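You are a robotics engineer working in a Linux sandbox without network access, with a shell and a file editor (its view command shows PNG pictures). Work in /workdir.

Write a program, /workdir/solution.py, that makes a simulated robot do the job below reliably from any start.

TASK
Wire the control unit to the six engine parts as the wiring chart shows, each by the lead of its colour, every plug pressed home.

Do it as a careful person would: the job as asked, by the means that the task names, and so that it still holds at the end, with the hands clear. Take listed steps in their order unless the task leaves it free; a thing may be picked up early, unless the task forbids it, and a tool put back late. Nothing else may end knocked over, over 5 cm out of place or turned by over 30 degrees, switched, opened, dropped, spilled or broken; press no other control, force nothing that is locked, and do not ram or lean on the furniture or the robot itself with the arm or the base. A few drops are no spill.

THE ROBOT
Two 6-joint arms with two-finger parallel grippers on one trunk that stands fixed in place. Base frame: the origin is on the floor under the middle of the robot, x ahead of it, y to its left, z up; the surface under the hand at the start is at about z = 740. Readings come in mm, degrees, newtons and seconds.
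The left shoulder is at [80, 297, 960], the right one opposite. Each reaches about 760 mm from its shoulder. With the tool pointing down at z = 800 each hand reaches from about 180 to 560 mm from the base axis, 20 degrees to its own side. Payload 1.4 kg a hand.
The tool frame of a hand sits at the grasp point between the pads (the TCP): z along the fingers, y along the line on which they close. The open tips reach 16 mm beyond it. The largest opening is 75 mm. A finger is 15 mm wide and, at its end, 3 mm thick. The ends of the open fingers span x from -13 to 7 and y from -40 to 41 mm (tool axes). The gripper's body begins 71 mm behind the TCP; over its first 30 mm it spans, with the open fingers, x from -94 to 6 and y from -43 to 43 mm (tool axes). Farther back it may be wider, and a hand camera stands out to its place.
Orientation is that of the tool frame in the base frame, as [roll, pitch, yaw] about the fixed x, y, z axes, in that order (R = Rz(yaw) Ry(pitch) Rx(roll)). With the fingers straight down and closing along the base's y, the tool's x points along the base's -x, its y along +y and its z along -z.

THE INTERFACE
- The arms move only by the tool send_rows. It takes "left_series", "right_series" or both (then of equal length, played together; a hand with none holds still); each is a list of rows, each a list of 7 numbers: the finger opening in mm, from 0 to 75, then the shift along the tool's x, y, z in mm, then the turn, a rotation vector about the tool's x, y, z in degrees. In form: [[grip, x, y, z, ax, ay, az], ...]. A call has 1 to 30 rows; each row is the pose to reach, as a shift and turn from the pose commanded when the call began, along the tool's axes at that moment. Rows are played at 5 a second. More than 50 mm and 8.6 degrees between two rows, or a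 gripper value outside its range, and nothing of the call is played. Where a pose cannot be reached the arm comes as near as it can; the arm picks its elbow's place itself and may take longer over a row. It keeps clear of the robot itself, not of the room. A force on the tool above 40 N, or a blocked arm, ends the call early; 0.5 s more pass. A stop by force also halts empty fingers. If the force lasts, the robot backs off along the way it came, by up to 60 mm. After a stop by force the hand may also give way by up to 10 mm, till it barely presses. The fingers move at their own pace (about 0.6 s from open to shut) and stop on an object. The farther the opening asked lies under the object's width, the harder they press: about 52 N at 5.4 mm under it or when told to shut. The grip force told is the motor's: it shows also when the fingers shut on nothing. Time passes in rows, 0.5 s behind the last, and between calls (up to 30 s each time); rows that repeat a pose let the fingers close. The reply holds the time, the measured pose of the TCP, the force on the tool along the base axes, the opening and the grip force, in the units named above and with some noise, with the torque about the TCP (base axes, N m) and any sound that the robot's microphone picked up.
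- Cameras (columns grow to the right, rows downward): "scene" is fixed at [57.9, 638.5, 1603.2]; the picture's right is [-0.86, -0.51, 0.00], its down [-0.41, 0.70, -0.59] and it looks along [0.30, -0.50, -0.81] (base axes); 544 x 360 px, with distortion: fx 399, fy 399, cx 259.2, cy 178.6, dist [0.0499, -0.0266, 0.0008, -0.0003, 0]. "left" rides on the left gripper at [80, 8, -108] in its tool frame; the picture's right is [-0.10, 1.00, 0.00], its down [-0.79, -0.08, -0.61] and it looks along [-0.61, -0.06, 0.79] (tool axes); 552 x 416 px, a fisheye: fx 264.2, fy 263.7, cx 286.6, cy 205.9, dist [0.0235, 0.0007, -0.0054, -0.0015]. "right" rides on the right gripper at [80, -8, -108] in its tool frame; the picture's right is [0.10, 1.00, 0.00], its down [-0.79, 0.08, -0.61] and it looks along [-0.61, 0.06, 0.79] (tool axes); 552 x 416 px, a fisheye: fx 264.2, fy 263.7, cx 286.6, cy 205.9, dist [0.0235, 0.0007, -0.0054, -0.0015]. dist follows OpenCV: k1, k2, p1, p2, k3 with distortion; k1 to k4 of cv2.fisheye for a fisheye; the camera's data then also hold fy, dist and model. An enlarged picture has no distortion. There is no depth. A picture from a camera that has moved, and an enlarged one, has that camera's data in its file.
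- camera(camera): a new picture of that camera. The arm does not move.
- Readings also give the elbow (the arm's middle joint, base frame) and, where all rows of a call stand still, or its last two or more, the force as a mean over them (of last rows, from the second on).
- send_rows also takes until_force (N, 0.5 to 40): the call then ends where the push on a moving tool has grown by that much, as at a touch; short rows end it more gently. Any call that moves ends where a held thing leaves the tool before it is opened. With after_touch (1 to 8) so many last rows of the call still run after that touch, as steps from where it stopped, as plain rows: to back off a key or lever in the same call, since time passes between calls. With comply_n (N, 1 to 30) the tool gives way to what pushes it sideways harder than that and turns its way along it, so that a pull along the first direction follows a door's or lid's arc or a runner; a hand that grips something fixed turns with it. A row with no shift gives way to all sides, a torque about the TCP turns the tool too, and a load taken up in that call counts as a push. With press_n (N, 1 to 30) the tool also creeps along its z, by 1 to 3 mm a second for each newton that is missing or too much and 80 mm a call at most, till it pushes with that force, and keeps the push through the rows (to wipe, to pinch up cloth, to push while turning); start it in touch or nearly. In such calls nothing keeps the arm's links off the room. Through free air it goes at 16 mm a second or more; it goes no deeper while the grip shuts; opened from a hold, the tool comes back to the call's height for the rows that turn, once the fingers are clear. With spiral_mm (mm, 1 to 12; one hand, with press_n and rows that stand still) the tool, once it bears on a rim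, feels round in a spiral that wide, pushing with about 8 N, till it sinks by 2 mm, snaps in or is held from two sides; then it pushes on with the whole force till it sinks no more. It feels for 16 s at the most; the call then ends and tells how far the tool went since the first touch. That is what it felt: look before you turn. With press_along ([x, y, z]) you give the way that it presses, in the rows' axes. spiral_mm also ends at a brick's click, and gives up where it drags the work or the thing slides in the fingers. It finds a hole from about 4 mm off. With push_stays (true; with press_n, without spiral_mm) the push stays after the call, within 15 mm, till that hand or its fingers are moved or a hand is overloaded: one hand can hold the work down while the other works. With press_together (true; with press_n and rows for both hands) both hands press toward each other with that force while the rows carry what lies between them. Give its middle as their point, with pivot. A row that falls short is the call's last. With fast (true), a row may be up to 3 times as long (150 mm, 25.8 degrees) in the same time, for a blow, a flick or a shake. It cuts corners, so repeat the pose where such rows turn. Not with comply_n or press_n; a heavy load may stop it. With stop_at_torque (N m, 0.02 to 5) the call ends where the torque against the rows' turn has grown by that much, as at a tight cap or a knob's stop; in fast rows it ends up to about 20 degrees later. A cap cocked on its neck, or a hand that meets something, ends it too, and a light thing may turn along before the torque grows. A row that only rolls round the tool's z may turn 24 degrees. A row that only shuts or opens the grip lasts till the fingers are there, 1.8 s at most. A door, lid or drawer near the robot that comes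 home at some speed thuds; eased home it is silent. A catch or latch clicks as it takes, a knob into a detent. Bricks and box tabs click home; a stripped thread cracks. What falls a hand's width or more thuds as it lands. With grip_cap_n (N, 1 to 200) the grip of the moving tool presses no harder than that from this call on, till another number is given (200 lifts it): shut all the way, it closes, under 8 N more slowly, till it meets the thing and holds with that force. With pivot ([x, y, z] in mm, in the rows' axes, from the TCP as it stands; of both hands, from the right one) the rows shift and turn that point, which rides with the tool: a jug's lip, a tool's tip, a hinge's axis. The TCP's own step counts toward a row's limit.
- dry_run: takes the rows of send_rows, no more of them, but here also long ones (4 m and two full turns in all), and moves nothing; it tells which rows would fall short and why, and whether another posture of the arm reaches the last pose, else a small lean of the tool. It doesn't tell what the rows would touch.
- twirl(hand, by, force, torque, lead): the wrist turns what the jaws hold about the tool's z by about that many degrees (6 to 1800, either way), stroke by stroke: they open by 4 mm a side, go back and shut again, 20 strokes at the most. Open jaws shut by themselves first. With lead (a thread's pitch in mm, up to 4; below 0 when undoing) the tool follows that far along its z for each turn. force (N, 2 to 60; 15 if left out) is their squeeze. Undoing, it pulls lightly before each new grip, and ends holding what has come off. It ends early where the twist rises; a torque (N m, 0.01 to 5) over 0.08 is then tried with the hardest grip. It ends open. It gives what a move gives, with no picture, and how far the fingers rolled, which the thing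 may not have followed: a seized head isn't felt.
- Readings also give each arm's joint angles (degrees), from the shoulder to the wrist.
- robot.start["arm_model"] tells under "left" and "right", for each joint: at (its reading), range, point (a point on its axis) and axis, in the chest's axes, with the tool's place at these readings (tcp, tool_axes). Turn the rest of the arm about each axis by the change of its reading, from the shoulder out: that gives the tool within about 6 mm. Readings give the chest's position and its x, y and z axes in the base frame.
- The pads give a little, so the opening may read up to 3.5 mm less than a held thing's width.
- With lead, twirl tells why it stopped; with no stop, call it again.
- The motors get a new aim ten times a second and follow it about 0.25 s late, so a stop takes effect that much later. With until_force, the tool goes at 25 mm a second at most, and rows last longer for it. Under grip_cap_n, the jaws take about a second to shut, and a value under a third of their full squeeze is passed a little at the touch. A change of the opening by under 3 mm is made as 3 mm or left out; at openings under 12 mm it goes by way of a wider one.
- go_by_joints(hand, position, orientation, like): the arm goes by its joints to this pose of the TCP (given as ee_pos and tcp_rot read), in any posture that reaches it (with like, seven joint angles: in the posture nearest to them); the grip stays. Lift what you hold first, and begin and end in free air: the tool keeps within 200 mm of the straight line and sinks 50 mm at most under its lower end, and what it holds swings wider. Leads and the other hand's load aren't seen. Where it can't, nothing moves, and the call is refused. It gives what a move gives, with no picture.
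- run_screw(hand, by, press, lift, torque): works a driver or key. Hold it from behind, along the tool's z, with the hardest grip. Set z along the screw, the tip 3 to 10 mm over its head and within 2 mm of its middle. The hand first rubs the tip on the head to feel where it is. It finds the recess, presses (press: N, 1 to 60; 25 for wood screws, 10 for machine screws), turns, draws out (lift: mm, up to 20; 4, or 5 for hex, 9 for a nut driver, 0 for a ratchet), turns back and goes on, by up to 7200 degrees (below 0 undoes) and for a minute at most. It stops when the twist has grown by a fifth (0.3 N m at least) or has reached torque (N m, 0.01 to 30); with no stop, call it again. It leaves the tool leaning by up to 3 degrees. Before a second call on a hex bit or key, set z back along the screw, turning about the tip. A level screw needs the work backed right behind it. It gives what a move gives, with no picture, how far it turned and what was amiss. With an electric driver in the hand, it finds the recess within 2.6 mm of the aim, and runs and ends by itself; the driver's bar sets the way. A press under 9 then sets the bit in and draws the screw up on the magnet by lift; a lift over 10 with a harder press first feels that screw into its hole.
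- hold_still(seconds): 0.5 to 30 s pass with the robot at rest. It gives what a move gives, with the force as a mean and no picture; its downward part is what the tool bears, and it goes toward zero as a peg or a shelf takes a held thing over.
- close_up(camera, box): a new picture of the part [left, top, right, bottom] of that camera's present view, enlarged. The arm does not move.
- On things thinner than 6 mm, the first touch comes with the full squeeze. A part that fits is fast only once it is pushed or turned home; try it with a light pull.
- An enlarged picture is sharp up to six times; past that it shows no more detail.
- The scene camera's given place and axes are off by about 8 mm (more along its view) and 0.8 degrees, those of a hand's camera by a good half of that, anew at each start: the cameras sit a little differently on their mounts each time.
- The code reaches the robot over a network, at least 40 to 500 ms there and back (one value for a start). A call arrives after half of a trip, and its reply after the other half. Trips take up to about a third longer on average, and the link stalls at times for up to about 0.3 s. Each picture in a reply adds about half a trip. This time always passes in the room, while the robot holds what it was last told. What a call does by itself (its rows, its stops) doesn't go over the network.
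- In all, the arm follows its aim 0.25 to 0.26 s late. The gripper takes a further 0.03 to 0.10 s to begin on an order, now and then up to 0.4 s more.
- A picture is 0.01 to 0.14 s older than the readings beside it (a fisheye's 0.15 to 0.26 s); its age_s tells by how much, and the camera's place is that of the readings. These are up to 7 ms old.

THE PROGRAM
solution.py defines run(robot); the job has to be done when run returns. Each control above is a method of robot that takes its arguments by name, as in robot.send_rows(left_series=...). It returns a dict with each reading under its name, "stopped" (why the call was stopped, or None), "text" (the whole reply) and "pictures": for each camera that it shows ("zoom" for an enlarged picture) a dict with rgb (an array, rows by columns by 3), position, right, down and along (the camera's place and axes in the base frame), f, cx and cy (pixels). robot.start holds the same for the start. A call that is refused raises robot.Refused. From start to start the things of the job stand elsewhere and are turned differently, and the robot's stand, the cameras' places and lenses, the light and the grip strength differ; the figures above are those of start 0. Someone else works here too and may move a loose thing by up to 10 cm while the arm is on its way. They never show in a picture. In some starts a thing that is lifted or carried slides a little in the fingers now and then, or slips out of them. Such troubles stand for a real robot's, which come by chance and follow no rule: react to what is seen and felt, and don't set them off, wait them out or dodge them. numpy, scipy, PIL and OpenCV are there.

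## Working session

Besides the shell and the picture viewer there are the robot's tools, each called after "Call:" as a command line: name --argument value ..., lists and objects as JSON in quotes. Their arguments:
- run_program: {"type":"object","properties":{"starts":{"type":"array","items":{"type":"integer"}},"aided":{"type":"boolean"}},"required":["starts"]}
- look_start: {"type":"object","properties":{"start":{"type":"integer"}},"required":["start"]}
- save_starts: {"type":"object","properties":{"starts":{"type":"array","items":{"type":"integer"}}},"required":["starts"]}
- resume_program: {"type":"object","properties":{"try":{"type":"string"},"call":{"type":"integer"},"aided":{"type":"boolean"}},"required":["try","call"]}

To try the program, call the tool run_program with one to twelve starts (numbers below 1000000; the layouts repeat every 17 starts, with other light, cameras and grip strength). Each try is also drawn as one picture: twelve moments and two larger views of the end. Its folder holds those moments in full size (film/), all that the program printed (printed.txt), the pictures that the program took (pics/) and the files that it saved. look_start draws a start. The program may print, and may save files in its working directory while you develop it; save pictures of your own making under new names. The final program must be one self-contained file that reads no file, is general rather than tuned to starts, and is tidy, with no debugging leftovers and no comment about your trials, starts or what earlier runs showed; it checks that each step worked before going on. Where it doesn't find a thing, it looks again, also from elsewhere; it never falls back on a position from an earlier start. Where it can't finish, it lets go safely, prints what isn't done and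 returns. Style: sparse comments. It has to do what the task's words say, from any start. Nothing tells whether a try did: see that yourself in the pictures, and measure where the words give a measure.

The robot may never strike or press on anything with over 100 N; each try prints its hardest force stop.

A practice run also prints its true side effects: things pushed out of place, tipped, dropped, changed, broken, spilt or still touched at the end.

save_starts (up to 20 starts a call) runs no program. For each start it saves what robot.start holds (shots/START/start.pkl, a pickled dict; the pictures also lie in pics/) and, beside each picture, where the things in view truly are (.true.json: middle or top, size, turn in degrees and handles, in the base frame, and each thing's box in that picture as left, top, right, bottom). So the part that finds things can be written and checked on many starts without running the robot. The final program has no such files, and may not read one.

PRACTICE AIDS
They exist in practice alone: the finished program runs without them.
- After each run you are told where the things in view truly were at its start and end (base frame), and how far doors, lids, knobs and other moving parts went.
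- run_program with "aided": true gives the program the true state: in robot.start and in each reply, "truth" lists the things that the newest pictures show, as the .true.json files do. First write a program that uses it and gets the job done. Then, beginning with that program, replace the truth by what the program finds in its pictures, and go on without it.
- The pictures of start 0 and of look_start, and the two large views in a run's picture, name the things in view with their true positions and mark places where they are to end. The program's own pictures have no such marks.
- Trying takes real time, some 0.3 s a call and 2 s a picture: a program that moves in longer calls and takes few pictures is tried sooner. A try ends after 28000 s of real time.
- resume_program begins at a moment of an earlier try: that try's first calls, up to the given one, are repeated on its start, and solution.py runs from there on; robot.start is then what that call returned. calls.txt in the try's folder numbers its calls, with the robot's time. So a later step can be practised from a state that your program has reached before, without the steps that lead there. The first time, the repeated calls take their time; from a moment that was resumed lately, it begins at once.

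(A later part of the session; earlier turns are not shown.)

Call:
run_program --starts '[0,1,2,3,5,8]'

```text
start 0: the program ran to its end; ended at 707 s after 412 calls; force stops 0; side effects: ec yellow lead a is still touched; picture: runs/020_start0/film.png
truly, at the start (base frame, mm): blue lead middle [372.0, -159.0, 743.0]; blue plug middle [356.0, -31.0, 747.0], turned -3.0 degrees; blue plug middle [402.0, -33.0, 747.0], turned -3.0 degrees; red lead middle [444.0, 46.0, 743.0]; red plug middle [372.0, 155.0, 747.0], turned 23.0 degrees; red plug middle [414.0, 173.0, 747.0], turned 23.0 degrees; yellow lead middle [289.0, -153.0, 743.0]; yellow plug middle [265.0, -25.0, 747.0], turned 0.0 degrees; yellow plug middle [311.0, -25.0, 747.0], turned 0.0 degrees; green lead middle [248.0, 459.0, 743.0]; green plug middle [246.0, 329.0, 747.0], turned -171.0 degrees; green plug middle [291.0, 336.0, 747.0], turned -171.0 degrees; orange lead middle [279.0, 235.0, 743.0]; orange plug middle [258.0, 128.0, 747.0], turned 170.0 degrees; orange plug middle [304.0, 120.0, 747.0], turned 170.0 degrees; white lead middle [377.0, 429.0, 743.0]
truly, at the end (base frame, mm): blue lead middle [389.0, 235.0, 764.0]; blue plug middle [377.0, 9.0, 753.0], turned -167.0 degrees; blue plug middle [479.0, 406.0, 788.0], turned -90.0 degrees; red lead middle [382.0, 350.0, 762.0]; red plug middle [479.0, 502.0, 788.0], turned -89.0 degrees; red plug middle [479.0, 200.0, 788.0], turned -90.0 degrees; yellow lead middle [336.0, -43.0, 755.0]; yellow plug middle [469.0, -39.0, 792.0], turned -90.0 degrees; yellow plug middle [452.0, -48.0, 747.0], turned -76.0 degrees; green lead middle [248.0, 459.0, 743.0]; green plug middle [246.0, 329.0, 747.0], turned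 -171.0 degrees; green plug middle [291.0, 336.0, 747.0], turned -171.0 degrees; orange lead middle [280.0, 236.0, 743.0]; orange plug middle [258.0, 128.0, 747.0], turned 170.0 degrees; orange plug middle [300.0, 123.0, 747.0], turned 165.0 degrees; white lead middle [373.0, -26.0, 761.0]
ay
    reply = self.robot.send_rows(**{self.name + '_series': rows})
  File "solution.py", line 1523, in call
    r = getattr(s.robot, name)(**kw)
    return self._answer()
           ~~~~~~~~~~~~^^
Refused: row 11 steps farther than a row can; nothing moved

start 1: the program ran to its end; ended at 1212 s after 761 calls; force stops 3, the hardest at 43 N; side effects: ec yellow lead a on the floor; ec yellow lead b on the floor; picture: runs/020_start1/film.png
truly, at the start (base frame, mm): blue lead middle [426.0, -221.0, 743.0]; blue plug middle [454.0, -94.0, 747.0], turned -23.0 degrees; blue plug middle [497.0, -112.0, 747.0], turned -23.0 degrees; red lead middle [497.0, 116.0, 743.0]; red plug middle [442.0, 234.0, 747.0], turned 15.0 degrees; red plug middle [486.0, 246.0, 747.0], turned 15.0 degrees; yellow lead middle [295.0, -236.0, 743.0]; yellow plug middle [320.0, -108.0, 747.0], turned -22.0 degrees; yellow plug middle [363.0, -125.0, 747.0], turned -22.0 degrees; green lead middle [410.0, 472.0, 745.0]; green plug middle [323.0, 376.0, 747.0], turned 147.0 degrees; green plug middle [360.0, 352.0, 748.0], turned 146.0 degrees; orange lead middle [247.0, 114.0, 741.0]; orange plug middle [287.0, -10.0, 747.0], turned -152.0 degrees; orange plug middle [327.0, 11.0, 747.0], turned -152.0 degrees; white lead middle [379.0, 466.0, 744.0]
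truly, at the end (base frame, mm): blue lead middle [422.0, 317.0, 762.0]; blue plug middle [528.0, 241.0, 787.0], turned -92.0 degrees; blue plug middle [528.0, 405.0, 787.0], turned -86.0 degrees; red lead middle [327.0, 480.0, 737.0]; red plug middle [234.0, 472.0, 589.0], turned 87.0 degrees; red plug middle [529.0, 502.0, 788.0], turned 91.0 degrees; yellow lead middle [276.0, 248.0, 8.0]; yellow plug middle [196.0, 180.0, 11.0], turned -169.0 degrees; yellow plug middle [144.0, 260.0, 13.0], turned -176.0 degrees; green lead middle [321.0, 126.0, 732.0]; green plug middle [218.0, 133.0, 570.0], turned 164.0 degrees; green plug middle [529.0, 120.0, 787.0], turned -90.0 degrees; orange lead middle [403.0, 112.0, 753.0]; orange plug middle [529.0, 80.0, 788.0], turned -90.0 degrees; orange plug middle [375.0, -14.0, 747.0], turned 163.0 degrees; white lead middle [324.0, 101.0, 744.0]
seated 7 {'blue': 0, 'red': 4, 'yellow': 4, 'green': 4, 'orange': 4, 'white': 4}

start 2: the program ran to its end; ended at 499 s after 257 calls; force stops 1, the hardest at 40 N; side effects: ec red lead a is still touched; picture: runs/020_start2/film.png
truly, at the start (base frame, mm): blue lead middle [473.0, -142.0, 772.0]; blue plug middle [431.0, -33.0, 747.0], turned 13.0 degrees; blue plug middle [475.0, -21.0, 747.0], turned 14.0 degrees; red lead middle [400.0, 77.0, 743.0]; red plug middle [325.0, 183.0, 747.0], turned 25.0 degrees; red plug middle [367.0, 203.0, 747.0], turned 25.0 degrees; yellow lead middle [369.0, -155.0, 743.0]; yellow plug middle [326.0, -32.0, 747.0], turned 9.0 degrees; yellow plug middle [372.0, -25.0, 747.0], turned 9.0 degrees; green lead middle [294.0, 451.0, 743.0]; green plug middle [255.0, 327.0, 747.0], turned 173.0 degrees; green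 plug middle [301.0, 321.0, 747.0], turned 173.0 degrees; orange lead middle [219.0, 244.0, 743.0]; orange plug middle [230.0, 114.0, 747.0], turned -165.0 degrees; orange plug middle [274.0, 126.0, 747.0], turned -165.0 degrees; white lead middle [463.0, 422.0, 743.0]
truly, at the end (base frame, mm): blue lead middle [327.0, 49.0, 752.0]; blue plug middle [417.0, 158.0, 748.0], turned -54.0 degrees; blue plug middle [467.0, 13.0, 749.0], turned -93.0 degrees; red lead middle [324.0, 246.0, 759.0]; red plug middle [469.0, 200.0, 793.0], turned -90.0 degrees; red plug middle [352.0, 143.0, 750.0], turned -118.0 degrees; yellow lead middle [337.0, -109.0, 754.0]; yellow plug middle [301.0, -3.0, 747.0], turned -36.0 degrees; yellow plug middle [479.0, -36.0, 788.0], turned -90.0 degrees; green lead middle [294.0, 451.0, 743.0]; green plug middle [255.0, 327.0, 747.0], turned 173.0 degrees; green plug middle [301.0, 321.0, 747.0], turned 173.0 degrees; orange lead middle [218.0, 243.0, 743.0]; orange plug middle [230.0, 114.0, 747.0], turned -165.0 degrees; orange plug middle [274.0, 126.0, 747.0], turned -165.0 degrees; white lead middle [463.0, 422.0, 743.0]
ay
    reply = self.robot.send_rows(**{self.name + '_series': rows})
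  File "solution.py", line 1523, in call
    r = getattr(s.robot, name)(**kw)
    return self._answer()
           ~~~~~~~~~~~~^^
Refused: row 11 steps farther than a row can; nothing moved

start 3: the program ran to its end; ended at 512 s after 358 calls; force stops 0; side effects: ec yellow lead b is still touched; picture: runs/020_start3/film.png
truly, at the start (base frame, mm): blue lead middle [426.0, -199.0, 743.0]; blue plug middle [422.0, -68.0, 747.0], turned -3.0 degrees; blue plug middle [459.0, -76.0, 747.0], turned -9.0 degrees; red lead middle [429.0, 94.0, 743.0]; red plug middle [411.0, 222.0, 747.0], turned -2.0 degrees; red plug middle [457.0, 221.0, 747.0], turned -2.0 degrees; yellow lead middle [359.0, -187.0, 744.0]; yellow plug middle [319.0, -60.0, 747.0], turned 11.0 degrees; yellow plug middle [363.0, -60.0, 747.0], turned 12.0 degrees; green lead middle [332.0, 506.0, 743.0]; green plug middle [305.0, 379.0, 747.0], turned 178.0 degrees; green plug middle [351.0, 377.0, 747.0], turned 178.0 degrees; orange lead middle [284.0, 277.0, 743.0]; orange plug middle [310.0, 150.0, 747.0], turned -158.0 degrees; orange plug middle [353.0, 167.0, 747.0], turned -158.0 degrees; white lead middle [383.0, 439.0, 743.0]
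truly, at the end (base frame, mm): blue lead middle [430.0, 332.0, 763.0]; blue plug middle [529.0, 406.0, 788.0], turned -90.0 degrees; blue plug middle [529.0, 240.0, 788.0], turned -90.0 degrees; red lead middle [440.0, 351.0, 774.0]; red plug middle [529.0, 200.0, 788.0], turned -90.0 degrees; red plug middle [529.0, 502.0, 788.0], turned -90.0 degrees; yellow lead middle [411.0, -79.0, 755.0]; yellow plug middle [263.0, -37.0, 747.0], turned -103.0 degrees; yellow plug middle [519.0, -40.0, 788.0], turned -90.0 degrees; green lead middle [331.0, 506.0, 743.0]; green plug middle [305.0, 379.0, 747.0], turned 178.0 degrees; green plug middle [344.0, 378.0, 747.0], turned 172.0 degrees; orange lead middle [293.0, 277.0, 743.0]; orange plug middle [333.0, 148.0, 747.0], turned -150.0 degrees; orange plug middle [382.0, 186.0, 747.0], turned -152.0 degrees; white lead middle [386.0, 163.0, 761.0]
ay
    reply = self.robot.send_rows(**{self.name + '_series': rows})
  File "solution.py", line 1523, in call
    r = getattr(s.robot, name)(**kw)
    return self._answer()
           ~~~~~~~~~~~~^^
Refused: row 11 steps farther than a row can; nothing moved

start 5: the program ran to its end; ended at 150 s after 92 calls; force stops 0; side effects: ec white lead a is still touched; picture: runs/020_start5/film.png
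truly, at the start (base frame, mm): blue lead middle [352.0, -324.0, 743.0]; blue plug middle [392.0, -201.0, 747.0], turned -27.0 degrees; blue plug middle [433.0, -222.0, 747.0], turned -27.0 degrees; red lead middle [408.0, -74.0, 743.0]; red plug middle [332.0, 32.0, 747.0], turned 26.0 degrees; red plug middle [373.0, 52.0, 747.0], turned 26.0 degrees; yellow lead middle [267.0, -322.0, 743.0]; yellow plug middle [264.0, -191.0, 747.0], turned -4.0 degrees; yellow plug middle [307.0, -200.0, 747.0], turned -14.0 degrees; green lead middle [260.0, 375.0, 743.0]; green plug middle [262.0, 245.0, 747.0], turned -169.0 degrees; green plug middle [307.0, 253.0, 747.0], turned -169.0 degrees; orange lead middle [304.0, 16.0, 743.0]; orange plug middle [299.0, -107.0, 747.0], turned 174.0 degrees; orange plug middle [345.0, -112.0, 747.0], turned 174.0 degrees; white lead middle [456.0, 274.0, 743.0]
truly, at the end (base frame, mm): blue lead middle [352.0, -324.0, 743.0]; blue plug middle [392.0, -201.0, 747.0], turned -27.0 degrees; blue plug middle [433.0, -222.0, 747.0], turned -27.0 degrees; red lead middle [408.0, -74.0, 743.0]; red plug middle [332.0, 32.0, 747.0], turned 26.0 degrees; red plug middle [373.0, 52.0, 747.0], turned 26.0 degrees; yellow lead middle [267.0, -322.0, 743.0]; yellow plug middle [264.0, -191.0, 747.0], turned -4.0 degrees; yellow plug middle [307.0, -200.0, 747.0], turned -14.0 degrees; green lead middle [260.0, 375.0, 743.0]; green plug middle [262.0, 245.0, 747.0], turned -169.0 degrees; green plug middle [307.0, 253.0, 747.0], turned -169.0 degrees; orange lead middle [304.0, 16.0, 743.0]; orange plug middle [299.0, -107.0, 747.0], turned 174.0 degrees; orange plug middle [345.0, -112.0, 747.0], turned 174.0 degrees; white lead middle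 [333.0, -13.0, 760.0]
ay
    reply = self.robot.send_rows(**{self.name + '_series': rows})
  File "solution.py", line 1523, in call
    r = getattr(s.robot, name)(**kw)
    return self._answer()
           ~~~~~~~~~~~~^^
Refused: row 11 steps farther than a row can; nothing moved

start 8: the program ran to its end; ended at 1162 s after 758 calls; force stops 2, the hardest at 40 N; side effects: none; picture: runs/020_start8/film.png
truly, at the start (base frame, mm): blue lead middle [406.0, -219.0, 743.0]; blue plug middle [414.0, -89.0, 747.0], turned -14.0 degrees; blue plug middle [459.0, -100.0, 747.0], turned -14.0 degrees; red lead middle [338.0, 121.0, 743.0]; red plug middle [374.0, 246.0, 747.0], turned -25.0 degrees; red plug middle [416.0, 225.0, 747.0], turned -27.0 degrees; yellow lead middle [269.0, -250.0, 743.0]; yellow plug middle [256.0, -121.0, 747.0], turned -5.0 degrees; yellow plug middle [302.0, -124.0, 747.0], turned -5.0 degrees; green lead middle [230.0, 474.0, 743.0]; green plug middle [244.0, 344.0, 747.0], turned -164.0 degrees; green plug middle [288.0, 357.0, 747.0], turned -164.0 degrees; orange lead middle [334.0, 134.0, 743.0]; orange plug middle [262.0, 27.0, 747.0], turned 160.0 degrees; orange plug middle [304.0, 6.0, 747.0], turned 156.0 degrees; white lead middle [465.0, 481.0, 743.0]
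truly, at the end (base frame, mm): blue lead middle [456.0, 334.0, 773.0]; blue plug middle [479.0, 406.0, 788.0], turned -90.0 degrees; blue plug middle [477.0, 240.0, 787.0], turned 88.0 degrees; red lead middle [409.0, 452.0, 763.0]; red plug middle [345.0, 310.0, 751.0], turned 100.0 degrees; red plug middle [469.0, 521.0, 750.0], turned -122.0 degrees; yellow lead middle [352.0, -51.0, 760.0]; yellow plug middle [194.0, -91.0, 747.0], turned -66.0 degrees; yellow plug middle [479.0, -36.0, 788.0], turned -90.0 degrees; green lead middle [226.0, 244.0, 677.0]; green plug middle [196.0, 237.0, 482.0], turned -177.0 degrees; green plug middle [390.0, 289.0, 750.0], turned 18.0 degrees; orange lead middle [356.0, 149.0, 756.0]; orange plug middle [475.0, 240.0, 747.0], turned 111.0 degrees; orange plug middle [479.0, 80.0, 788.0], turned 90.0 degrees; white lead middle [368.0, 84.0, 758.0]
seated 7 {'blue': 1, 'red': 4, 'yellow': 4, 'green': 4, 'orange': 4, 'white': 1}
```

```bash
cd /workdir && cat runs/020_start3/out.txt | cut -c1-190 | head -230
```

```text
[7] sight 0.9 [-0.36 -4.97 -2.7  -0.56  0.04 -0.25]
[9] sight 0.86 [0.21 3.7  1.2  0.36 0.89 0.5 ]
[11] sight 0.93 [-1.17  0.46  1.64 -0.09  0.29  0.13]
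[13] sight 0.9 [-1.96  0.15  3.14  0.71  0.36  0.29]
[17] sight 0.91 [  0.67 -12.32  32.75  -1.93  -4.94  -0.75]
[20] sight 0.89 [ 0.52  7.98 -4.23  0.86 -0.31  0.39]
[22] sight 0.91 [ 0.68 -2.09  0.42  0.05  0.1  -0.07]
[24] sight 0.88 [-0.64  0.59  0.81 -0.24  0.12 -0.19]
[26] sight 0.91 [ 0.24  2.48 -1.99  0.1   0.25  0.41]
[26] BENCH [537.85 131.65 787.  ]
[30] order (blue red white yellow orange green)
[33] blobs blue ((0.97 [456. -84. 747.]) (0.97 [420. -76. 747.]))
[34] inspect blue 0.73 1.0 [458.69 -83.19 745.43] [81.68 -0.8   3.69]
[35] inspect blue 0.72 1.0 [420.9  -74.76 746.15] [86.45  0.75  0.93]
[35] PLAN blue [458.69 -83.19 745.43] 81.68 right (31 False 0) None 12.0
[37] inspect blue 0.65 0.97 [455.91 -84.44 745.05] [80.7   0.17 -0.82]
[40] inspect blue 0.65 0.97 [455.71 -82.64 746.62] [80.85  0.5  -0.21]
[42] down 0.0 0 0.0 [-0.01 -0.07  1.4 ] [ 1.9 -0.6  2.9]
[43] grip 19.2
[45] held 0.64 0.92 [ 1.38  0.05 -0.03  0.25 -0.84  0.3 ] 19.1
[45] lay [467.18 -33.06 747.  ] 4.17
[54] carried (300.0 300.0) 42 4.0
[60] blobs blue ((0.92 [472. -30. 747.]) (0.9 [482. -48. 747.]) (0.39 [414. -36. 747.]))
[61] inspect blue 0.58 0.99 [470.93 -24.96 746.56] [12.72  3.69  0.73]
[62] inspect blue 0.63 0.94 [482.17 -47.78 745.13] [-14.25  -0.05  -0.02]
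[62] PLAN blue [482.17 -47.78 745.13] -14.25 left (31 False 0) 1 3.12
[65] inspect blue 0.58 0.99 [470.18 -29.8  747.99] [12.49  3.86  0.3 ]
[68] inspect blue 0.57 0.99 [468.78 -30.22 749.  ] [12.28  4.18 -0.26]
[75] down 0.34 -28 4.0 [-2.73 -4.8   3.67] [-3.1 -2.7  9.9]
[75] TROUBLE the fingers do not get down beside the blue plug
[79] blobs blue ((0.92 [484. -30. 747.]) (0.92 [486. -60. 747.]) (0.44 [426. -40. 747.]) (0.4 [396. -36. 747.]))
[80] inspect blue 0.68 1.0 [481.09 -28.71 747.48] [6.72 1.48 0.95]
[81] inspect blue 0.69 1.0 [483.91 -59.08 746.58] [-17.66  -0.7   -0.73]
[81] PLAN blue [481.09 -28.71 747.48] 6.72 left (31 False 0) 1 3.07
[83] inspect blue 0.69 0.95 [478.24 -27.19 748.9 ] [ 6.83  2.56 -0.13]
[86] inspect blue 0.67 0.96 [478.19 -27.71 748.52] [ 6.9   2.5  -0.27]
[93] down 0.3 20 4.0 [-2.22  1.22 -3.11] [ 1.3 -0.9 -1.3]
[94] grip 19.0
[97] held 0.47 1.0 [ 0.69  0.15  0.34 -0.04  0.07  0.16] 19.0
[105] carried (300.0 300.0) 37 7.05
[106] sight 0.86 [-0.19 -1.4   0.33 -0.01  0.64 -0.11]
[107] held 0.46 0.99 [ 0.22  0.06  0.11 -0.2  -0.56  0.13] 19.0
[107] bench 0.9 [-0.52 -0.5   0.45  0.   -0.05 -0.11]
[107] nose [-66.02 -14.37  -0.79] [-0.23 -0.3  -0.25] [ 0.7 -0.4  2.1]
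[110] held 0.47 1.0 [ 0.25 -0.   -0.11 -0.02 -0.04  0.03] 19.0
[110] bench 0.97 [ 1.08  1.37 -0.35  0.01 -0.13 -0.01]
[110] nose [-35.6   -8.4   -0.83] [-0.44  0.   -0.15] [-4.  -0.1  1. ]
[112] held 0.46 1.0 [-0.64 -0.    0.33 -0.13  0.1  -0.23] 19.0
[112] bench 0.97 [-0.71  0.22  0.14 -0.05 -0.19 -0.07]
[112] nose [-23.92  -5.38   0.2 ] [-0.58  0.11 -0.32] [-3.  -0.6  0.2]
[114] held 0.5 1.0 [ 0.2  -0.02 -0.11 -0.02  0.13  0.07] 19.0
[114] bench 0.98 [-0.14 -0.39 -0.17 -0.06 -0.24 -0.07]
[114] nose [-11.07  -3.65   0.64] [-0.75  0.36 -0.29] [-3.  -0.4  0.4]
[116] held 0.49 1.0 [-0.08  0.05  0.07 -0.01 -0.16  0.01] 19.0
[116] bench 0.98 [-0.02  0.48  0.17 -0.06 -0.35 -0.07]
[116] nose [-3.96 -0.47 -0.46] [-0.84  0.11 -0.29] [-3.1  1.1  0.5]
[117] touch [ 1.92 -0.78  0.07]
[118] press 5 [3.65 0.48 0.53] [-7.5 -0.3 -1.2] 
[119] held 0.41 0.98 [-0.06  0.   -0.12 -0.04  0.95  0.05] 19.0
[119] bench 0.98 [ 1.8   0.15  1.2   0.08 -0.45 -0.12]
[119] nose [ 3.77 -0.25 -0.9 ] [-0.71  0.77 -0.05] [-7.5 -0.3 -1.2]
[120] HEARD snap
[120] press 22.0 [ 6.31 -1.3  -1.35] [-1.5 -0.3 -1.8] snap
[121] held 0.45 0.97 [ 0.06 -0.02 -0.03 -0.   -0.06 -0.04] 19.0
[121] bench 1.0 [-1.28 -1.15 -1.23 -0.01 -0.15 -0.06]
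[121] nose [11.47 -0.59 -0.91] [-0.82  0.52 -0.34] [-1.5 -0.3 -1.8]
[123] SEATED 1
[125] blobs blue ((0.97 [422.  16. 747.]) (0.59 [326. 202. 747.]))
[126] inspect blue 0.73 0.95 [422.84  17.2  745.33] [-63.63  -0.29  -0.67]
[126] PLAN blue [422.84  17.2  745.33] -63.63 left (31 False 0) AIR 4.99
[128] inspect blue 0.67 0.94 [420.55  16.75 747.79] [-63.62   0.26  -0.92]
[131] inspect blue 0.72 0.98 [420.06  15.42 747.6 ] [-63.56   0.08  -0.58]
[138] down 0.5 -10 4.0 [ 1.02 -0.48 -0.83] [ 3.5 -1.1  0.3]
[139] grip 19.0
[142] held 0.57 0.98 [ 3.04  0.25  0.36 -0.38 -0.82  0.74] 19.0
[150] carried (300.0 300.0) 40 5.96
[151] sight 0.87 [-0.05 -1.31 -1.98  0.24  0.65 -0.13]
[152] held 0.65 1.0 [ 0.15 -0.   -0.03 -0.19 -0.01 -0.24] 19.0
[152] bench 0.94 [-0.34 -0.92 -0.    0.08  0.01 -0.1 ]
[152] nose [-64.92  11.17   0.36] [-0.15  0.1   0.17] [-0.1  0.5  2.5]
[155] held 0.64 1.0 [ 0.22 -0.08 -0.14 -0.02  0.03 -0.08] 19.0
[155] bench 0.97 [ 0.6  -0.39 -0.02  0.13 -0.07 -0.1 ]
[155] nose [-35.73   5.87   0.23] [ 0.17 -0.    0.12] [-4.3 -1.4  0.3]
[157] held 0.65 0.94 [-0.09  0.02  0.07 -0.33 -0.09  0.07] 18.8
[157] bench 0.97 [ 0.47  0.36 -0.18  0.12 -0.17 -0.07]
[157] nose [-23.25   2.69   0.11] [-0.16 -0.13  0.14] [-3.8 -1.  -0.1]
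[159] held 0.66 0.99 [-0.22  0.01  0.13 -0.13  0.05 -0.06] 18.8
[159] bench 1.0 [-0.15 -0.24  0.16  0.13  0.13 -0.09]
[159] nose [-14.91   2.22   0.47] [-0.22  0.16  0.06] [-2.4 -0.2  0.3]
[161] held 0.66 0.99 [ 0.1  -0.02 -0.08 -0.    0.02 -0.02] 18.8
[161] bench 0.96 [ 0.39  0.04 -0.27  0.13  0.07 -0.08]
[161] nose [-3.23  1.73 -0.54] [-0.17  0.22  0.04] [-5.1 -1.9  0.9]
[162] touch [ 0.42  0.06 -0.86]
[163] press 5 [ 4.29 -1.45  1.03] [-8.3  0.2 -0.5] snap
[164] held 0.67 0.96 [-0.02  0.01  0.02 -0.03  0.04 -0.01] 18.8
[164] bench 0.91 [ 1.66 -0.03  1.14  0.06 -0.   -0.05]
[164] nose [ 3.11 -1.36 -0.8 ] [-0.21  0.21 -0.02] [-8.3  0.2 -0.5]
[165] HEARD snap
[165] press 22.0 [ 6.21  1.47 -1.11] [-2.6  0.3 -1.1] snap
[166] held 0.66 0.83 [ 0.26 -0.03 -0.14  0.01 -0.21 -0.01] 18.8
[166] bench 0.86 [-1.6   0.04 -0.94  0.12  0.14 -0.09]
[166] nose [11.22  0.1  -0.9 ] [ 0.03 -0.21 -0.08] [-2.6  0.3 -1.1]
[168] SEATED AIR
[170] blobs red ((0.98 [454. 212. 747.]) (0.98 [408. 214. 747.]))
[171] inspect red 0.63 0.94 [455.53 212.8  746.31] [88.77 -1.42  3.64]
[172] inspect red 0.65 0.86 [408.78 214.77 747.82] [87.68 -0.49  0.67]
[172] PLAN red [455.53 212.8  746.31] 88.77 left (31 False 0) PEDAL 1.92
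[174] inspect red 0.59 0.94 [452.9  212.53 746.34] [87.62 -0.26 -1.49]
[177] inspect red 0.67 0.95 [453.77 212.12 746.68] [87.63 -0.3  -1.19]
[179] down 0.0 0 0.0 [-0.11 -0.13  0.32] [1.  0.  4.4]
[180] grip 19.1
[182] held 0.53 0.94 [ 0.73  0.17 -0.49  0.61 -0.17  0.31] 19.1
[193] carried (300.0 300.0) 52 3.67
[194] sight 0.9 [-0.95  0.38 -0.61  0.15  0.39 -0.09]
[195] held 0.57 0.98 [-1.02  0.08  0.35  0.24  0.4   0.42] 19.1
[195] bench 1.0 [ 0.2   0.32  0.26  0.04 -0.07 -0.  ]
[195] nose [-69.76  -0.57  -0.59] [0.08 0.58 0.2 ] [1.3 1.  1.7]
[198] held 0.54 0.98 [ 0.77  0.13 -0.3   0.22 -0.22  0.51] 19.1
[198] bench 0.97 [ 0.54 -1.9  -0.17  0.06 -0.08 -0.03]
[198] nose [-36.37   0.37  -0.94] [-0.33 -0.31  0.28] [-3.1 -2.1 -0.1]
[200] held 0.59 0.96 [-0.    0.04 -0.01 -0.02 -0.06  0.23] 19.1
[200] bench 0.97 [ 0.32 -0.02 -0.12  0.09 -0.17 -0.05]
[200] nose [-22.66   0.91   0.42] [-0.38 -0.39  0.36] [-3.  -1.5  1. ]
[202] held 0.58 0.98 [-0.18  0.05  0.11  0.07  0.01  0.04] 19.0
[202] bench 0.96 [ 0.46  0.12 -0.04  0.14  0.03 -0.05]
[202] nose [-12.27  -0.41   1.35] [-0.14 -0.3   0.44] [-3.9 -2.   0.3]
[204] held 0.58 0.95 [ 0.   -0.11 -0.03 -0.06 -0.01 -0.3 ] 19.0
[204] bench 1.0 [ 0.36  0.04 -0.51  0.12  0.06 -0.08]
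[204] nose [-3.77  1.15  0.54] [-0.16 -0.28  0.13] [-5.4 -2.9  0.6]
[205] touch [ 1.08 -0.4  -0.49]
[206] press 5 [ 3.57 -1.45  0.92] [-7.6 -1.2  0.1] snap
[207] held 0.61 0.86 [ 0.3  -0.   -0.11 -0.04 -0.21 -0.02] 19.0
[207] bench 0.86 [ 1.45 -0.12  1.4   0.06 -0.01 -0.07]
[207] nose [ 3.59 -1.76 -0.79] [-0.24 -0.81  0.07] [-7.6 -1.2  0.1]
[208] HEARD snap
[208] press 22.0 [ 6.34  2.17 -0.73] [-0.7 -0.4  1.5] snap
[209] held 0.6 0.85 [ 0.1  -0.04 -0.07 -0.06  0.06 -0.16] 19.0
[209] bench 0.84 [-1.64  0.05 -0.68  0.13  0.1  -0.12]
[209] nose [11.66  0.23 -0.93] [-0.22 -0.75 -0.24] [-0.7 -0.4  1.5]
[211] SEATED PEDAL
[213] blobs red ((0.97 [396. 284. 747.]) (0.65 [328. 482. 747.]) (0.42 [368. 350. 747.]) (0.4 [382. 316. 747.]))
[214] inspect red 0.69 0.93 [392.99 283.58 753.31] [-61.9    5.48 -29.69]
[214] PLAN red [392.99 283.58 753.31] -61.9 left (31 False 0) 2 2.81
[216] inspect red 0.56 0.63 [393.34 282.54 751.47] [-58.27   6.8  -12.33]
[219] inspect red 0.56 0.46 [395.75 279.48 750.25] [-57.52   4.57   0.42]
[225] down 0.26 12 4.0 [ 0.73 -0.14 -1.17] [ 1.1 -0.8 -0.3]
[226] grip 19.1
[228] held 0.37 0.98 [-3.89  0.1   1.59 -0.26  7.84  0.01] 19.1
[237] carried (300.0 300.0) 42 6.26
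[238] sight 0.82 [-0.05  1.    0.05  0.01  0.86  0.16]
[239] held 0.37 1.0 [-0.25  0.01  0.05 -0.27  0.34 -0.2 ] 19.0
[239] bench 1.0 [-0.31  1.32  0.5  -0.02  0.18  0.02]
[239] nose [-65.59  -9.53  -1.52] [-0.47  0.71 -0.54] [-0.3 -1.   1.8]
[242] held 0.37 0.59 [-1.75  0.17 -1.03  0.09  6.7   0.15] 19.0
[242] bench 0.89 [ 0.23  0.34 -0.08 -0.02  0.08  0.03]
[242] nose [-38.24  -5.54  -5.39] [-0.18  6.97 -0.03] [-1.4 -1.3 -0.1]
[244] held 0.35 0.62 [ 0.17 -0.02  0.49  0.09 -2.2   0.02] 19.0
[244] bench 0.94 [ 0.23 -0.32  0.07 -0.06  0.14 -0.05]
[244] nose [-23.49  -1.69   1.39] [-0.06  4.8   0.21] [-4.1  1.4  0.8]
[246] held 0.37 0.98 [ 2.55 -0.15  0.46 -0.12 -5.01  0.11] 19.0
[246] bench 0.92 [ 0.5   0.18 -0.2  -0.08  0.09 -0.02]
[246] nose [-9.24 -0.66  2.37] [-0.27 -0.18  0.23] [-3.1  0.4  0.5]
[248] held 0.4 1.0 [ 0.01  0.04  0.05 -0.03 -0.05  0.08] 19.0
[248] bench 0.93 [ 0.22 -0.46  0.04 -0.09 -0.07 -0.04]
[248] nose [-3.69 -0.89 -0.29] [-0.33 -0.23  0.21] [-4.4  0.4  0. ]
[249] touch [ 1.47 -0.03 -0.57]
[250] press 5 [3.11 1.54 1.16] [-7.1  0.4 -1.1] snap
[251] held 0.43 0.96 [ 0.05  0.   -0.   -0.02 -0.03  0.01] 19.0
[251] bench 0.93 [ 0.75  1.27  1.47  0.09 -0.29  0.09]
[251] nose [ 3.91  0.2  -0.76] [-0.43 -0.44  0.21] [-7.1  0.4 -1.1]
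[252] HEARD snap
[252] press 22.0 [ 6.52 -2.48 -1.38] [-2.1  1.1  0.5] snap
[253] held 0.43 0.89 [ 0.15  0.02 -0.06 -0.02 -0.03  0.07] 19.0
[253] bench 0.89 [-1.19 -1.81 -1.34  0.04  0.06 -0.04]
[253] nose [11.82 -0.47 -0.75] [-0.67 -0.66  0.19] [-2.1  1.1  0.5]
[255] SEATED 2
[257] blobs white ((0.95 [360. 298. 747.]) (0.71 [406. 312. 747.]) (0.57 [548. 550. 747.]) (0.57 [544.  16. 747.]))
[258] inspect white 0.76 1.0 [361.66 300.08 746.16] [-75.51  -0.47   0.18]
[259] inspect white 0.11 0.64 [410.16 317.23 746.55] [-67.86  -1.45   0.37]
[259] PLAN white [361.66 300.08 746.16] -75.51 left (31 False 0) 6 0.79
[261] inspect white 0.71 0.95 [361.42 299.09 747.67] [-75.21  -0.13  -0.56]
[264] inspect white 0.63 0.92 [361.64 297.59 747.85] [-75.47  -0.04  -0.67]
[266] down 0.0 0 0.0 [-0.58 -1.36 -0.14] [0.2 0.3 2. ]
[267] grip 19.0
[269] held 0.38 0.95 [ 1.73  0.2  -0.68  0.21 -1.07 -0.45] 19.0
[280] carried (300.0 300.0) 53 3.63
[281] sight 0.93 [ 0.08 -1.25  0.66 -0.14  0.67  0.04]
[282] held 0.6 0.95 [-0.51  0.07  0.33 -0.26  0.28  0.53] 19.0
[282] bench 0.98 [-0.03 -0.25  1.02 -0.03  0.11  0.02]
[282] nose [-68.7    0.57  -2.07] [-0.16  0.22  0.37] [ 0.  -0.3  2.1]
[285] held 0.6 0.98 [ 0.5  -0.03 -0.23  0.   -0.16  0.04] 19.0
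[285] bench 0.98 [ 0.87  2.    0.11 -0.11 -0.    0.07]
[285] nose [-34.18  -2.02   0.39] [-0.16  0.09 -0.09] [-0.9 -0.1 -1.1]
[287] held 0.66 0.8 [-0.33  0.04  0.17 -0.1   0.03  0.03] 19.0
[287] bench 1.0 [ 0.03 -0.28 -0.05 -0.08 -0.01  0.07]
[287] nose [-23.68  -1.56  -1.04] [-0.35  0.18 -0.06] [-1.9  0.5  0.7]
[289] held 0.59 0.98 [ 0.03 -0.   -0.   -0.   -0.03 -0.01] 19.0
[289] bench 0.98 [ 0.12 -0.35 -0.19 -0.11 -0.02  0.08]
[289] nose [-13.65  -0.21  -1.08] [-0.37  0.3  -0.11] [-4.5  2.9  1. ]
[291] held 0.59 0.94 [-0.12  0.03  0.07  0.01  0.    0.05] 19.0
[291] bench 0.93 [-0.02  0.4   0.14 -0.07 -0.09  0.16]
[291] nose [-3.98 -1.    0.93] [-0.41  0.34  0.04] [-3.2  2.1 -0.8]
[292] touch [ 1.31 -0.92 -0.48]
[293] press 5 [4.07 2.04 0.67] [-7.2  0.7  0.8] snap
[294] held 0.54 0.94 [-0.22 -0.01  0.07 -0.    0.19  0.05] 19.0
[294] bench 0.89 [ 1.85  1.9   1.05  0.06 -0.38  0.27]
[294] nose [ 3.35 -0.62 -0.69] [-0.22  0.27  0.22] [-7.2  0.7  0.8]
[295] HEARD snap
[295] press 22.0 [ 6.39 -1.45 -0.95] [-2.6  0.9  2.4] snap
[296] held 0.5 0.77 [ 0.49 -0.03 -0.2  -0.02 -0.3  -0.05] 19.0
[296] bench 0.89 [-1.41 -1.95 -0.87 -0.1  -0.17  0.15]
[296] nose [11.63 -0.41 -0.95] [-0.49  0.11 -0.22] [-2.6  0.9  2.4]
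[298] SEATED 6
[300] blobs white ((0.93 [382. 352. 747.]) (0.57 [548. 552. 747.]) (0.48 [544. 362. 747.]) (0.39 [534.  -6. 747.]))
[301] inspect white 0.68 0.6 [380.66 350.38 752.14] [96.44  2.38 34.69]
[301] PLAN white [380.66 350.38 752.14] 96.44 left (38 False 0) COIL 9.32
[303] inspect white 0.24 0.43 [375.85 361.95 746.83] [90.1   2.77 -0.63]
[307] inspect white 0.47 0.77 [379.09 352.   753.26] [93.16  7.23 19.38]
[307] TROUBLE the white plug has moved
[311] blobs white ((0.93 [384. 350. 747.]) (0.47 [548. 538. 747.]) (0.38 [532. -14. 747.]))
[312] inspect white 0.59 0.72 [386.35 349.42 745.5 ] [96.1   2.88 -2.44]
[312] PLAN white [386.35 349.42 745.5 ] 96.1 left (38 False 0) COIL 10.31
[314] inspect white 0.31 0.33 [378.18 360.64 748.27] [89.52  0.13 -1.52]
[314] TROUBLE the white plug is no longer there
[317] blobs yellow ((0.98 [360. -68. 747.]) (0.98 [316. -68. 747.]) (0.49 [ 374. -164.  747.]) (0.49 [ 368. -112.  747.]))
[318] inspect yellow 0.71 0.97 [360.11 -67.02 747.3 ] [101.93  -0.39  -1.86]
[319] inspect yellow 0.77 0.96 [315.65 -66.97 748.04] [100.87  -0.41  -1.71]
[319] PLAN yellow [360.11 -67.02 747.3 ] 101.93 right (31 False 0) CRANK 3.43
[321] inspect yellow 0.62 0.93 [358.63 -69.38 747.83] [101.76   0.24   0.65]
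[324] inspect yellow 0.69 0.87 [358.98 -68.65 747.62] [101.69   0.77   0.55]
```

```bash
cd /workdir && cat > key.sh <<'E'
#!/bin/bash
# key.sh RUNDIR : key lines
grep -hE "PLAN|TROUBLE|SEATED|lay |REGRIP|order|stop|cpu|pop|Error|Refused|BENCH" runs/$1/out.txt | cut -c1-150
E
chmod +x key.sh; for s in 1 8; do echo == $s; ./key.sh 020_start$s; done; ls -l --time-style=full-iso runs/020_start1/pics | sed -n '2p;$p'; ls -l --time-style=full-iso runs/020_start1/out.txt runs/020_start5/out.txt runs/020_start8/out.txt
```

```text
== 1
[26] BENCH [538.4  140.19 787.  ]
[30] order (blue red white yellow green orange)
[35] PLAN blue [455.83 -92.75 745.34] 68.74 right (31 False 0) None 12.0
[45] lay [439.14  49.37 747.  ] 19.79
[61] PLAN blue [456.98  52.02 744.9 ] -6.03 left (31 False 0) 1 0.51
[96] press stop the left arm stopped short: stopped in row 10 (left hand): the arm was blocked; the commanded pose is now the measured one
[99] SEATED 1
[103] PLAN blue [402.95  74.12 746.33] -58.87 left (31 False 0) AIR 0.89
[141] press stop the left arm stopped short: stopped in row 10 (left hand): the arm was blocked; the commanded pose is now the measured one
[144] SEATED AIR
[149] PLAN red [442.89 232.42 743.18] 106.05 left (31 True 0) None 15.0
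[164] lay [423.51  94.15 747.  ] 61.15
[179] PLAN red [499.47 221.45 744.85] 65.96 left (38 False 0) PEDAL 2.38
[221] SEATED PEDAL
[236] TROUBLE no loose red plug in sight
[248] TROUBLE no loose red plug in sight
[267] TROUBLE no loose white plug in sight
[281] PLAN white [465.28 374.28 747.84] -58.04 left (31 False 0) 6 7.86
[293] TROUBLE the left arm stopped short: stopped in row 4 (left hand): the force on the tool passed its limit at 43 N (the readings are from after th
[301] PLAN yellow [ 363.57 -125.36  746.1 ] 69.27 right (31 False 0) CRANK 0.48
[338] SEATED CRANK
[341] PLAN yellow [ 317.22 -104.25  745.97] -127.84 left (31 False 0) 3 0.85
[356] TROUBLE the yellow plug does not sit in the fingers
[356] lay [452.77 154.58 747.  ] 24.68
[359] TROUBLE in recover the yellow lead is caught
[360] TROUBLE in recover the left arm stopped short: stopped in row 5 (left hand): the force on the tool passed its limit at 40 N (the readings are fr
[361] HEARD pop
[370] PLAN yellow [379.98 285.66 747.86] -4.4 left (31 False 0) 3 4.81
[383] TROUBLE the left arm stopped short: stopped in row 1 (left hand): the force on the tool passed its limit at 40 N (the readings are from after th
[383] lay [452.77 154.58 747.  ] 24.68
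[384] TROUBLE in recover the yellow plug slipped out of the fingers
[392] PLAN green [358.24 353.6  744.35] -124.74 left (31 True 0) None 15.0
[405] lay [452.53 184.58 747.  ] -97.44
[420] PLAN green [455.9  186.32 745.53] -86.54 left (31 False 0) 4 1.19
[455] press 5 [3.58 0.79 0.72] [-7.9  1.1  1.2] snappopthud
[460] SEATED 4
[478] TROUBLE no loose green plug in sight
[495] TROUBLE no loose green plug in sight
[499] PLAN orange [249.72 -30.2  748.98] -72.43 left (31 False 0) 5 3.07
[542] SEATED 5
[545] PLAN orange [373.53 -16.43 748.05] -106.25 left (31 False 0) None 12.0
[550] TROUBLE the orange plug has moved
[555] PLAN orange [374.82 -15.21 747.44] -105.39 left (31 False 0) None 15.0
[560] TROUBLE the orange plug has moved
[574] TROUBLE no loose red plug in sight
[586] TROUBLE no loose red plug in sight
[594] PLAN white [453.94 238.82 747.66] -31.3 left (31 False 0) 6 8.54
[634] press stop the left arm stopped short: stopped in row 11 (left hand): the arm was blocked; the commanded pose is now the measured one
[637] SEATED 6
[658] TROUBLE no loose white plug in sight
[674] TROUBLE no loose white plug in sight
[689] TROUBLE no loose yellow plug in sight
[705] TROUBLE no loose yellow plug in sight
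[722] TROUBLE no loose green plug in sight
[739] TROUBLE no loose green plug in sight
[742] PLAN orange [375.17 -15.53 746.86] -106.48 left (31 False 0) None 18.0
[747] TROUBLE the orange plug has moved
[752] PLAN orange [375.61 -15.9  746.8 ] -106.6 left (31 False 0) None 21.0
[757] TROUBLE the orange plug has moved
[761] cpu 117.44
== 8
[26] BENCH [483.17 146.14 787.  ]
[30] order (white blue red orange yellow green)
[34] PLAN white [423.64 365.74 746.04] -101.89 left (12 False 0) 6 4.36
[73] SEATED 6
[76] PLAN white [402.07 272.87 747.11] 56.12 left (38 False 0) COIL 3.94
[115] TROUBLE the white plug does not sit in the fingers
[116] lay [398.   -18.74 749.06] -8.23
[129] PLAN white [438.5  -48.31 746.95] -30.75 left (38 False 0) COIL 1.08
[165] SEATED COIL
[170] PLAN blue [409.6  -79.89 746.72] 76.98 right (31 False 0) None 14.69
[183] lay [398.13 116.31 747.  ] 25.87
[185] TROUBLE the blue lead is caught
[185] lay [398.13 116.31 747.  ] 25.87
[186] HEARD pop
[201] PLAN blue [438.7  -76.47 744.09] -46.8 left (31 False 0) 1 0.82
[239] SEATED 1
[243] PLAN blue [396.53 161.47 746.16] -59.54 left (31 False 0) AIR 2.74
[280] SEATED AIR
[284] PLAN red [368.59 252.91 745.54] 61.71 left (31 False 0) PEDAL 0.7
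[324] press stop the left arm stopped short: stopped in row 11 (left hand): the force on the tool passed its limit at 40 N (the readings are from afte
[327] SEATED PEDAL
[331] PLAN red [377.41 201.34 750.02] -53.27 left (31 False 0) None 14.32
[345] TROUBLE the red plug does not sit in the fingers
[345] lay [398.04 296.39 757.18] -27.5
[361] PLAN red [407.84 284.4  752.29] -119.51 left (31 True 0) None 20.08
[370] TROUBLE the red plug has moved
[374] PLAN orange [339.6  211.61 746.22] -84.48 left (31 False 0) 5 5.47
[416] SEATED 5
[419] TROUBLE no way to take the orange plug
[422] TROUBLE no way to take the orange plug
[428] PLAN yellow [ 296.51 -116.08  746.74] 85.49 right (31 False 0) CRANK 0.5
[461] press 5 [ 5.78 -1.72 -0.56] [-7.8 -2.3 -0.2] pop
[466] SEATED CRANK
[469] PLAN yellow [186.98 -82.01 746.86] -155.56 left (38 False 0) 3 3.82
[472] TROUBLE the left arm stopped short: out of reach
[477] PLAN yellow [187.61 -82.91 748.35] -155.53 left (38 False 0) 3 6.82
[480] TROUBLE the left arm stopped short: out of reach
[485] PLAN green [237.13 350.71 748.03] -73.47 left (31 False 0) 4 1.62
[486] TROUBLE the left arm stopped short: out of reach
[491] PLAN green [279.95 359.96 745.67] -63.32 left (31 False 0) 4 3.48
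[507] TROUBLE the green lead is caught
[507] lay [397.94 191.42 747.  ] -13.88
[511] HEARD pop
[523] PLAN red [447.94 213.32 752.68] 56.18 left (31 False 0) None 20.0
[529] TROUBLE no room for the hand at the red plug
[534] PLAN red [447.   213.02 752.85] 60.17 left (38 False -20) 2 15.9
[539] TROUBLE the red plug has moved
[544] PLAN orange [468.95 198.99 748.32] 7.01 right (38 False 10) THROTTLE 13.55
[550] TROUBLE the orange plug has moved
[556] PLAN orange [468.86 198.31 748.7 ] 6.77 right (38 False 10) THROTTLE 16.36
[562] TROUBLE no room for the hand at the orange plug
[567] PLAN yellow [189.08 -83.04 746.78] -155.72 left (38 False 0) 3 9.82
[572] TROUBLE the left arm stopped short: out of reach
[577] PLAN yellow [187.28 -83.17 748.37] -155.46 left (38 False 0) 3 12.82
[580] TROUBLE the left arm stopped short: out of reach
[586] PLAN green [387.26 181.52 746.48] -82.51 left (31 False 0) 4 2.35
[630] press 5 [1.19 1.56 0.4 ] [-9.4  0.7  0.7] snappop
[632] press 3 [-1.25 -0.96 -0.73] [-1.8  1.3  0.5] snappop
[646] press 5 [ 2.67  1.17 -1.49] [-7.6  1.6 -0.3] snappop
[648] press 3 [-1.24 -0.97 -0.85] [-1.8 -1.2  1.7] snappop
[663] TROUBLE the green plug does not find socket 4
[663] lay [397.81 461.39 747.  ] 12.92
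[681] PLAN green [393.08 452.22 749.19] 8.31 left (31 False 0) None 12.0
[693] lay [397.86 161.39 757.18] -33.0
[711] PLAN green [396.84 175.75 751.95] -6.0 left (31 False 0) None 15.0
[727] lay [397.84 296.39 757.18] 13.13
[743] PLAN green [383.4  295.66 749.54] 20.7 left (31 False 0) None 12.0
[754] TROUBLE the left arm stopped short: stopped in row 1 (left hand): the force on the tool passed its limit at 40 N (the readings are from after th
[758] cpu 91.05
-rw-r--r-- 1 agent agent    272 1970-01-01 00:00:00.000000000 +0000 000_left.json
-rw-r--r-- 1 agent agent 297843 1970-01-01 00:00:00.000000000 +0000 818_zoom.png
-rw-r--r-- 1 agent agent 30624 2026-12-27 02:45:59.569703989 +0000 runs/020_start1/out.txt
-rw-r--r-- 1 agent agent  5511 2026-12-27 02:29:48.825747585 +0000 runs/020_start5/out.txt
-rw-r--r-- 1 agent agent 31441 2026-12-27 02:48:20.525697659 +0000 runs/020_start8/out.txt
```

```bash
cd /workdir && for s in 0 2 5; do echo == $s; ./key.sh 020_start$s; done; tail -40 runs/020_start5/out.txt | cut -c1-160 | grep -v "^    " | head -32
```

```text
== 0
[26] BENCH [486.44 143.66 787.  ]
[30] order (white red blue yellow orange green)
[34] PLAN white [384.57 303.42 746.73] -75.2 left (31 False 0) 6 0.69
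[88] SEATED 6
[91] PLAN white [399.04 236.62 746.94] 54.67 right (38 False 0) COIL 1.78
[130] SEATED COIL
[135] PLAN red [371.78 156.88 742.52] 113.89 right (23 False -10) None 14.34
[149] lay [341.34  83.21 747.  ] -11.71
[169] PLAN red [361.89 115.83 744.07] 17.56 left (31 False 0) 2 0.37
[207] SEATED 2
[210] PLAN red [370.05  89.53 744.7 ] -102.28 left (31 False 0) PEDAL 1.08
[250] SEATED PEDAL
[254] PLAN blue [399.14 -30.72 745.22] 86.84 right (31 False 0) None 12.0
[265] lay [400.94 143.44 747.  ] 17.4
[282] PLAN blue [401.8  156.93 746.95] 49.38 left (31 False 0) 1 0.3
[296] lay [400.6  338.44 757.18] 19.42
[313] PLAN blue [339.9  335.01 746.45] 105.93 left (31 False 0) AIR 4.88
[353] SEATED AIR
[358] PLAN blue [373.    11.34 750.41] -76.24 left (31 False 0) 1 2.72
[360] TROUBLE the blue plug is no longer there
[363] PLAN blue [373.47  11.79 752.63] -77.65 left (31 False 0) 1 5.72
[369] TROUBLE the blue plug has moved
[373] PLAN yellow [259.57 -22.58 749.62] 89.95 right (31 False 0) CRANK 3.55
[410] press stop the right arm stopped short: stopped in row 11 (right hand): the arm was blocked; the commanded pose is now the measured one
Refused: row 11 steps farther than a row can; nothing moved
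[412] cpu 53.15
== 2
[26] BENCH [485.36 143.25 787.  ]
[30] order (blue white yellow red green orange)
[34] PLAN blue [429.03 -30.54 744.97] 103.86 right (31 False -10) None 15.25
[47] TROUBLE the right arm stopped short: stopped in row 3 (right hand): the force on the tool passed its limit at 40 N (the readings are from after t
[54] PLAN blue [429.75 -26.62 744.73] 103.9 right (31 False -10) None 18.25
[69] lay [415.27 188.1  747.  ] 25.18
[88] PLAN blue [417.84 181.03 752.7 ] 29.28 left (31 False 0) 1 0.23
[90] TROUBLE the blue plug is no longer there
[94] PLAN white [420.73 303.98 745.21] -101.76 left (31 False 0) 6 2.09
[99] TROUBLE the white plug has moved
[105] PLAN white [420.85 303.38 745.44] -101.99 left (31 False 0) 6 7.11
[115] TROUBLE the white plug has moved
[121] PLAN yellow [367.64 -22.46 746.14] 99.84 right (31 False 0) CRANK 3.29
[161] SEATED CRANK
[164] PLAN yellow [296.39   2.62 748.15] 47.76 left (31 False 0) 3 2.02
[171] TROUBLE the left arm stopped short: out of reach
[173] TROUBLE in recover the left arm stopped short: out of reach
[177] PLAN yellow [297.29  -1.48 747.96] 47.23 left (31 False 0) 3 4.78
[180] TROUBLE the left arm stopped short: out of reach
[185] PLAN red [322.89 186.54 744.23] 116.24 right (31 False 0) None 12.0
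[199] lay [325.6   67.88 747.  ] -16.39
[214] TROUBLE the right arm stopped short: out of reach
[216] TROUBLE in recover the right arm stopped short: out of reach
[221] PLAN red [327.57  59.27 747.98] -19.75 left (31 False 0) 2 0.52
[255] press stop the left arm stopped short: stopped in row 10 (left hand): the arm was blocked; the commanded pose is now the measured one
Refused: row 11 steps farther than a row can; nothing moved
[257] cpu 38.95
== 5
[26] BENCH [488.66  32.2  787.  ]
[30] order (white blue red orange yellow green)
[36] PLAN white [421.5  140.6  747.41] -94.18 left (31 False 0) 6 5.55
Refused: row 11 steps farther than a row can; nothing moved
[92] cpu 17.98
[89] held 0.63 0.69 [ 0.17  0.   -0.08 -0.1  -0.02  0.04] 18.6
[89] bench 0.96 [-1.93 -1.64 -0.3  -0.07  0.51  0.12]
[89] nose [ 4.81 -1.82  0.86] [-0.12  1.41 -0.13] [-3.8  2.9  0. ]
[90] press 28.0 [ 0.79  0.29 -0.63] [ 2.3 -3.1 -0.2] 
[91] held 0.63 0.72 [ 0.23 -0.03 -0.13  0.03 -0.07  0.02] 18.6
[91] bench 0.95 [ 0.47 -0.38  0.78 -0.13  0.52  0.15]
[91] nose [ 4.97 -1.09 -1.36] [ 0.42  2.45 -0.27] [ 2.3 -3.1 -0.2]
Traceback (most recent call last):
  File "solution.py", line 1540, in run
  File "solution.py", line 1481, in run
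  File "solution.py", line 1467, in work
  File "solution.py", line 1435, in advance
  File "solution.py", line 1398, in insert
  File "solution.py", line 1409, in press_home
  File "solution.py", line 1358, in press
  File "solution.py", line 722, in play
  File "solution.py", line 1523, in call
Refused: row 11 steps farther than a row can; nothing moved
[92] cpu 17.98
```

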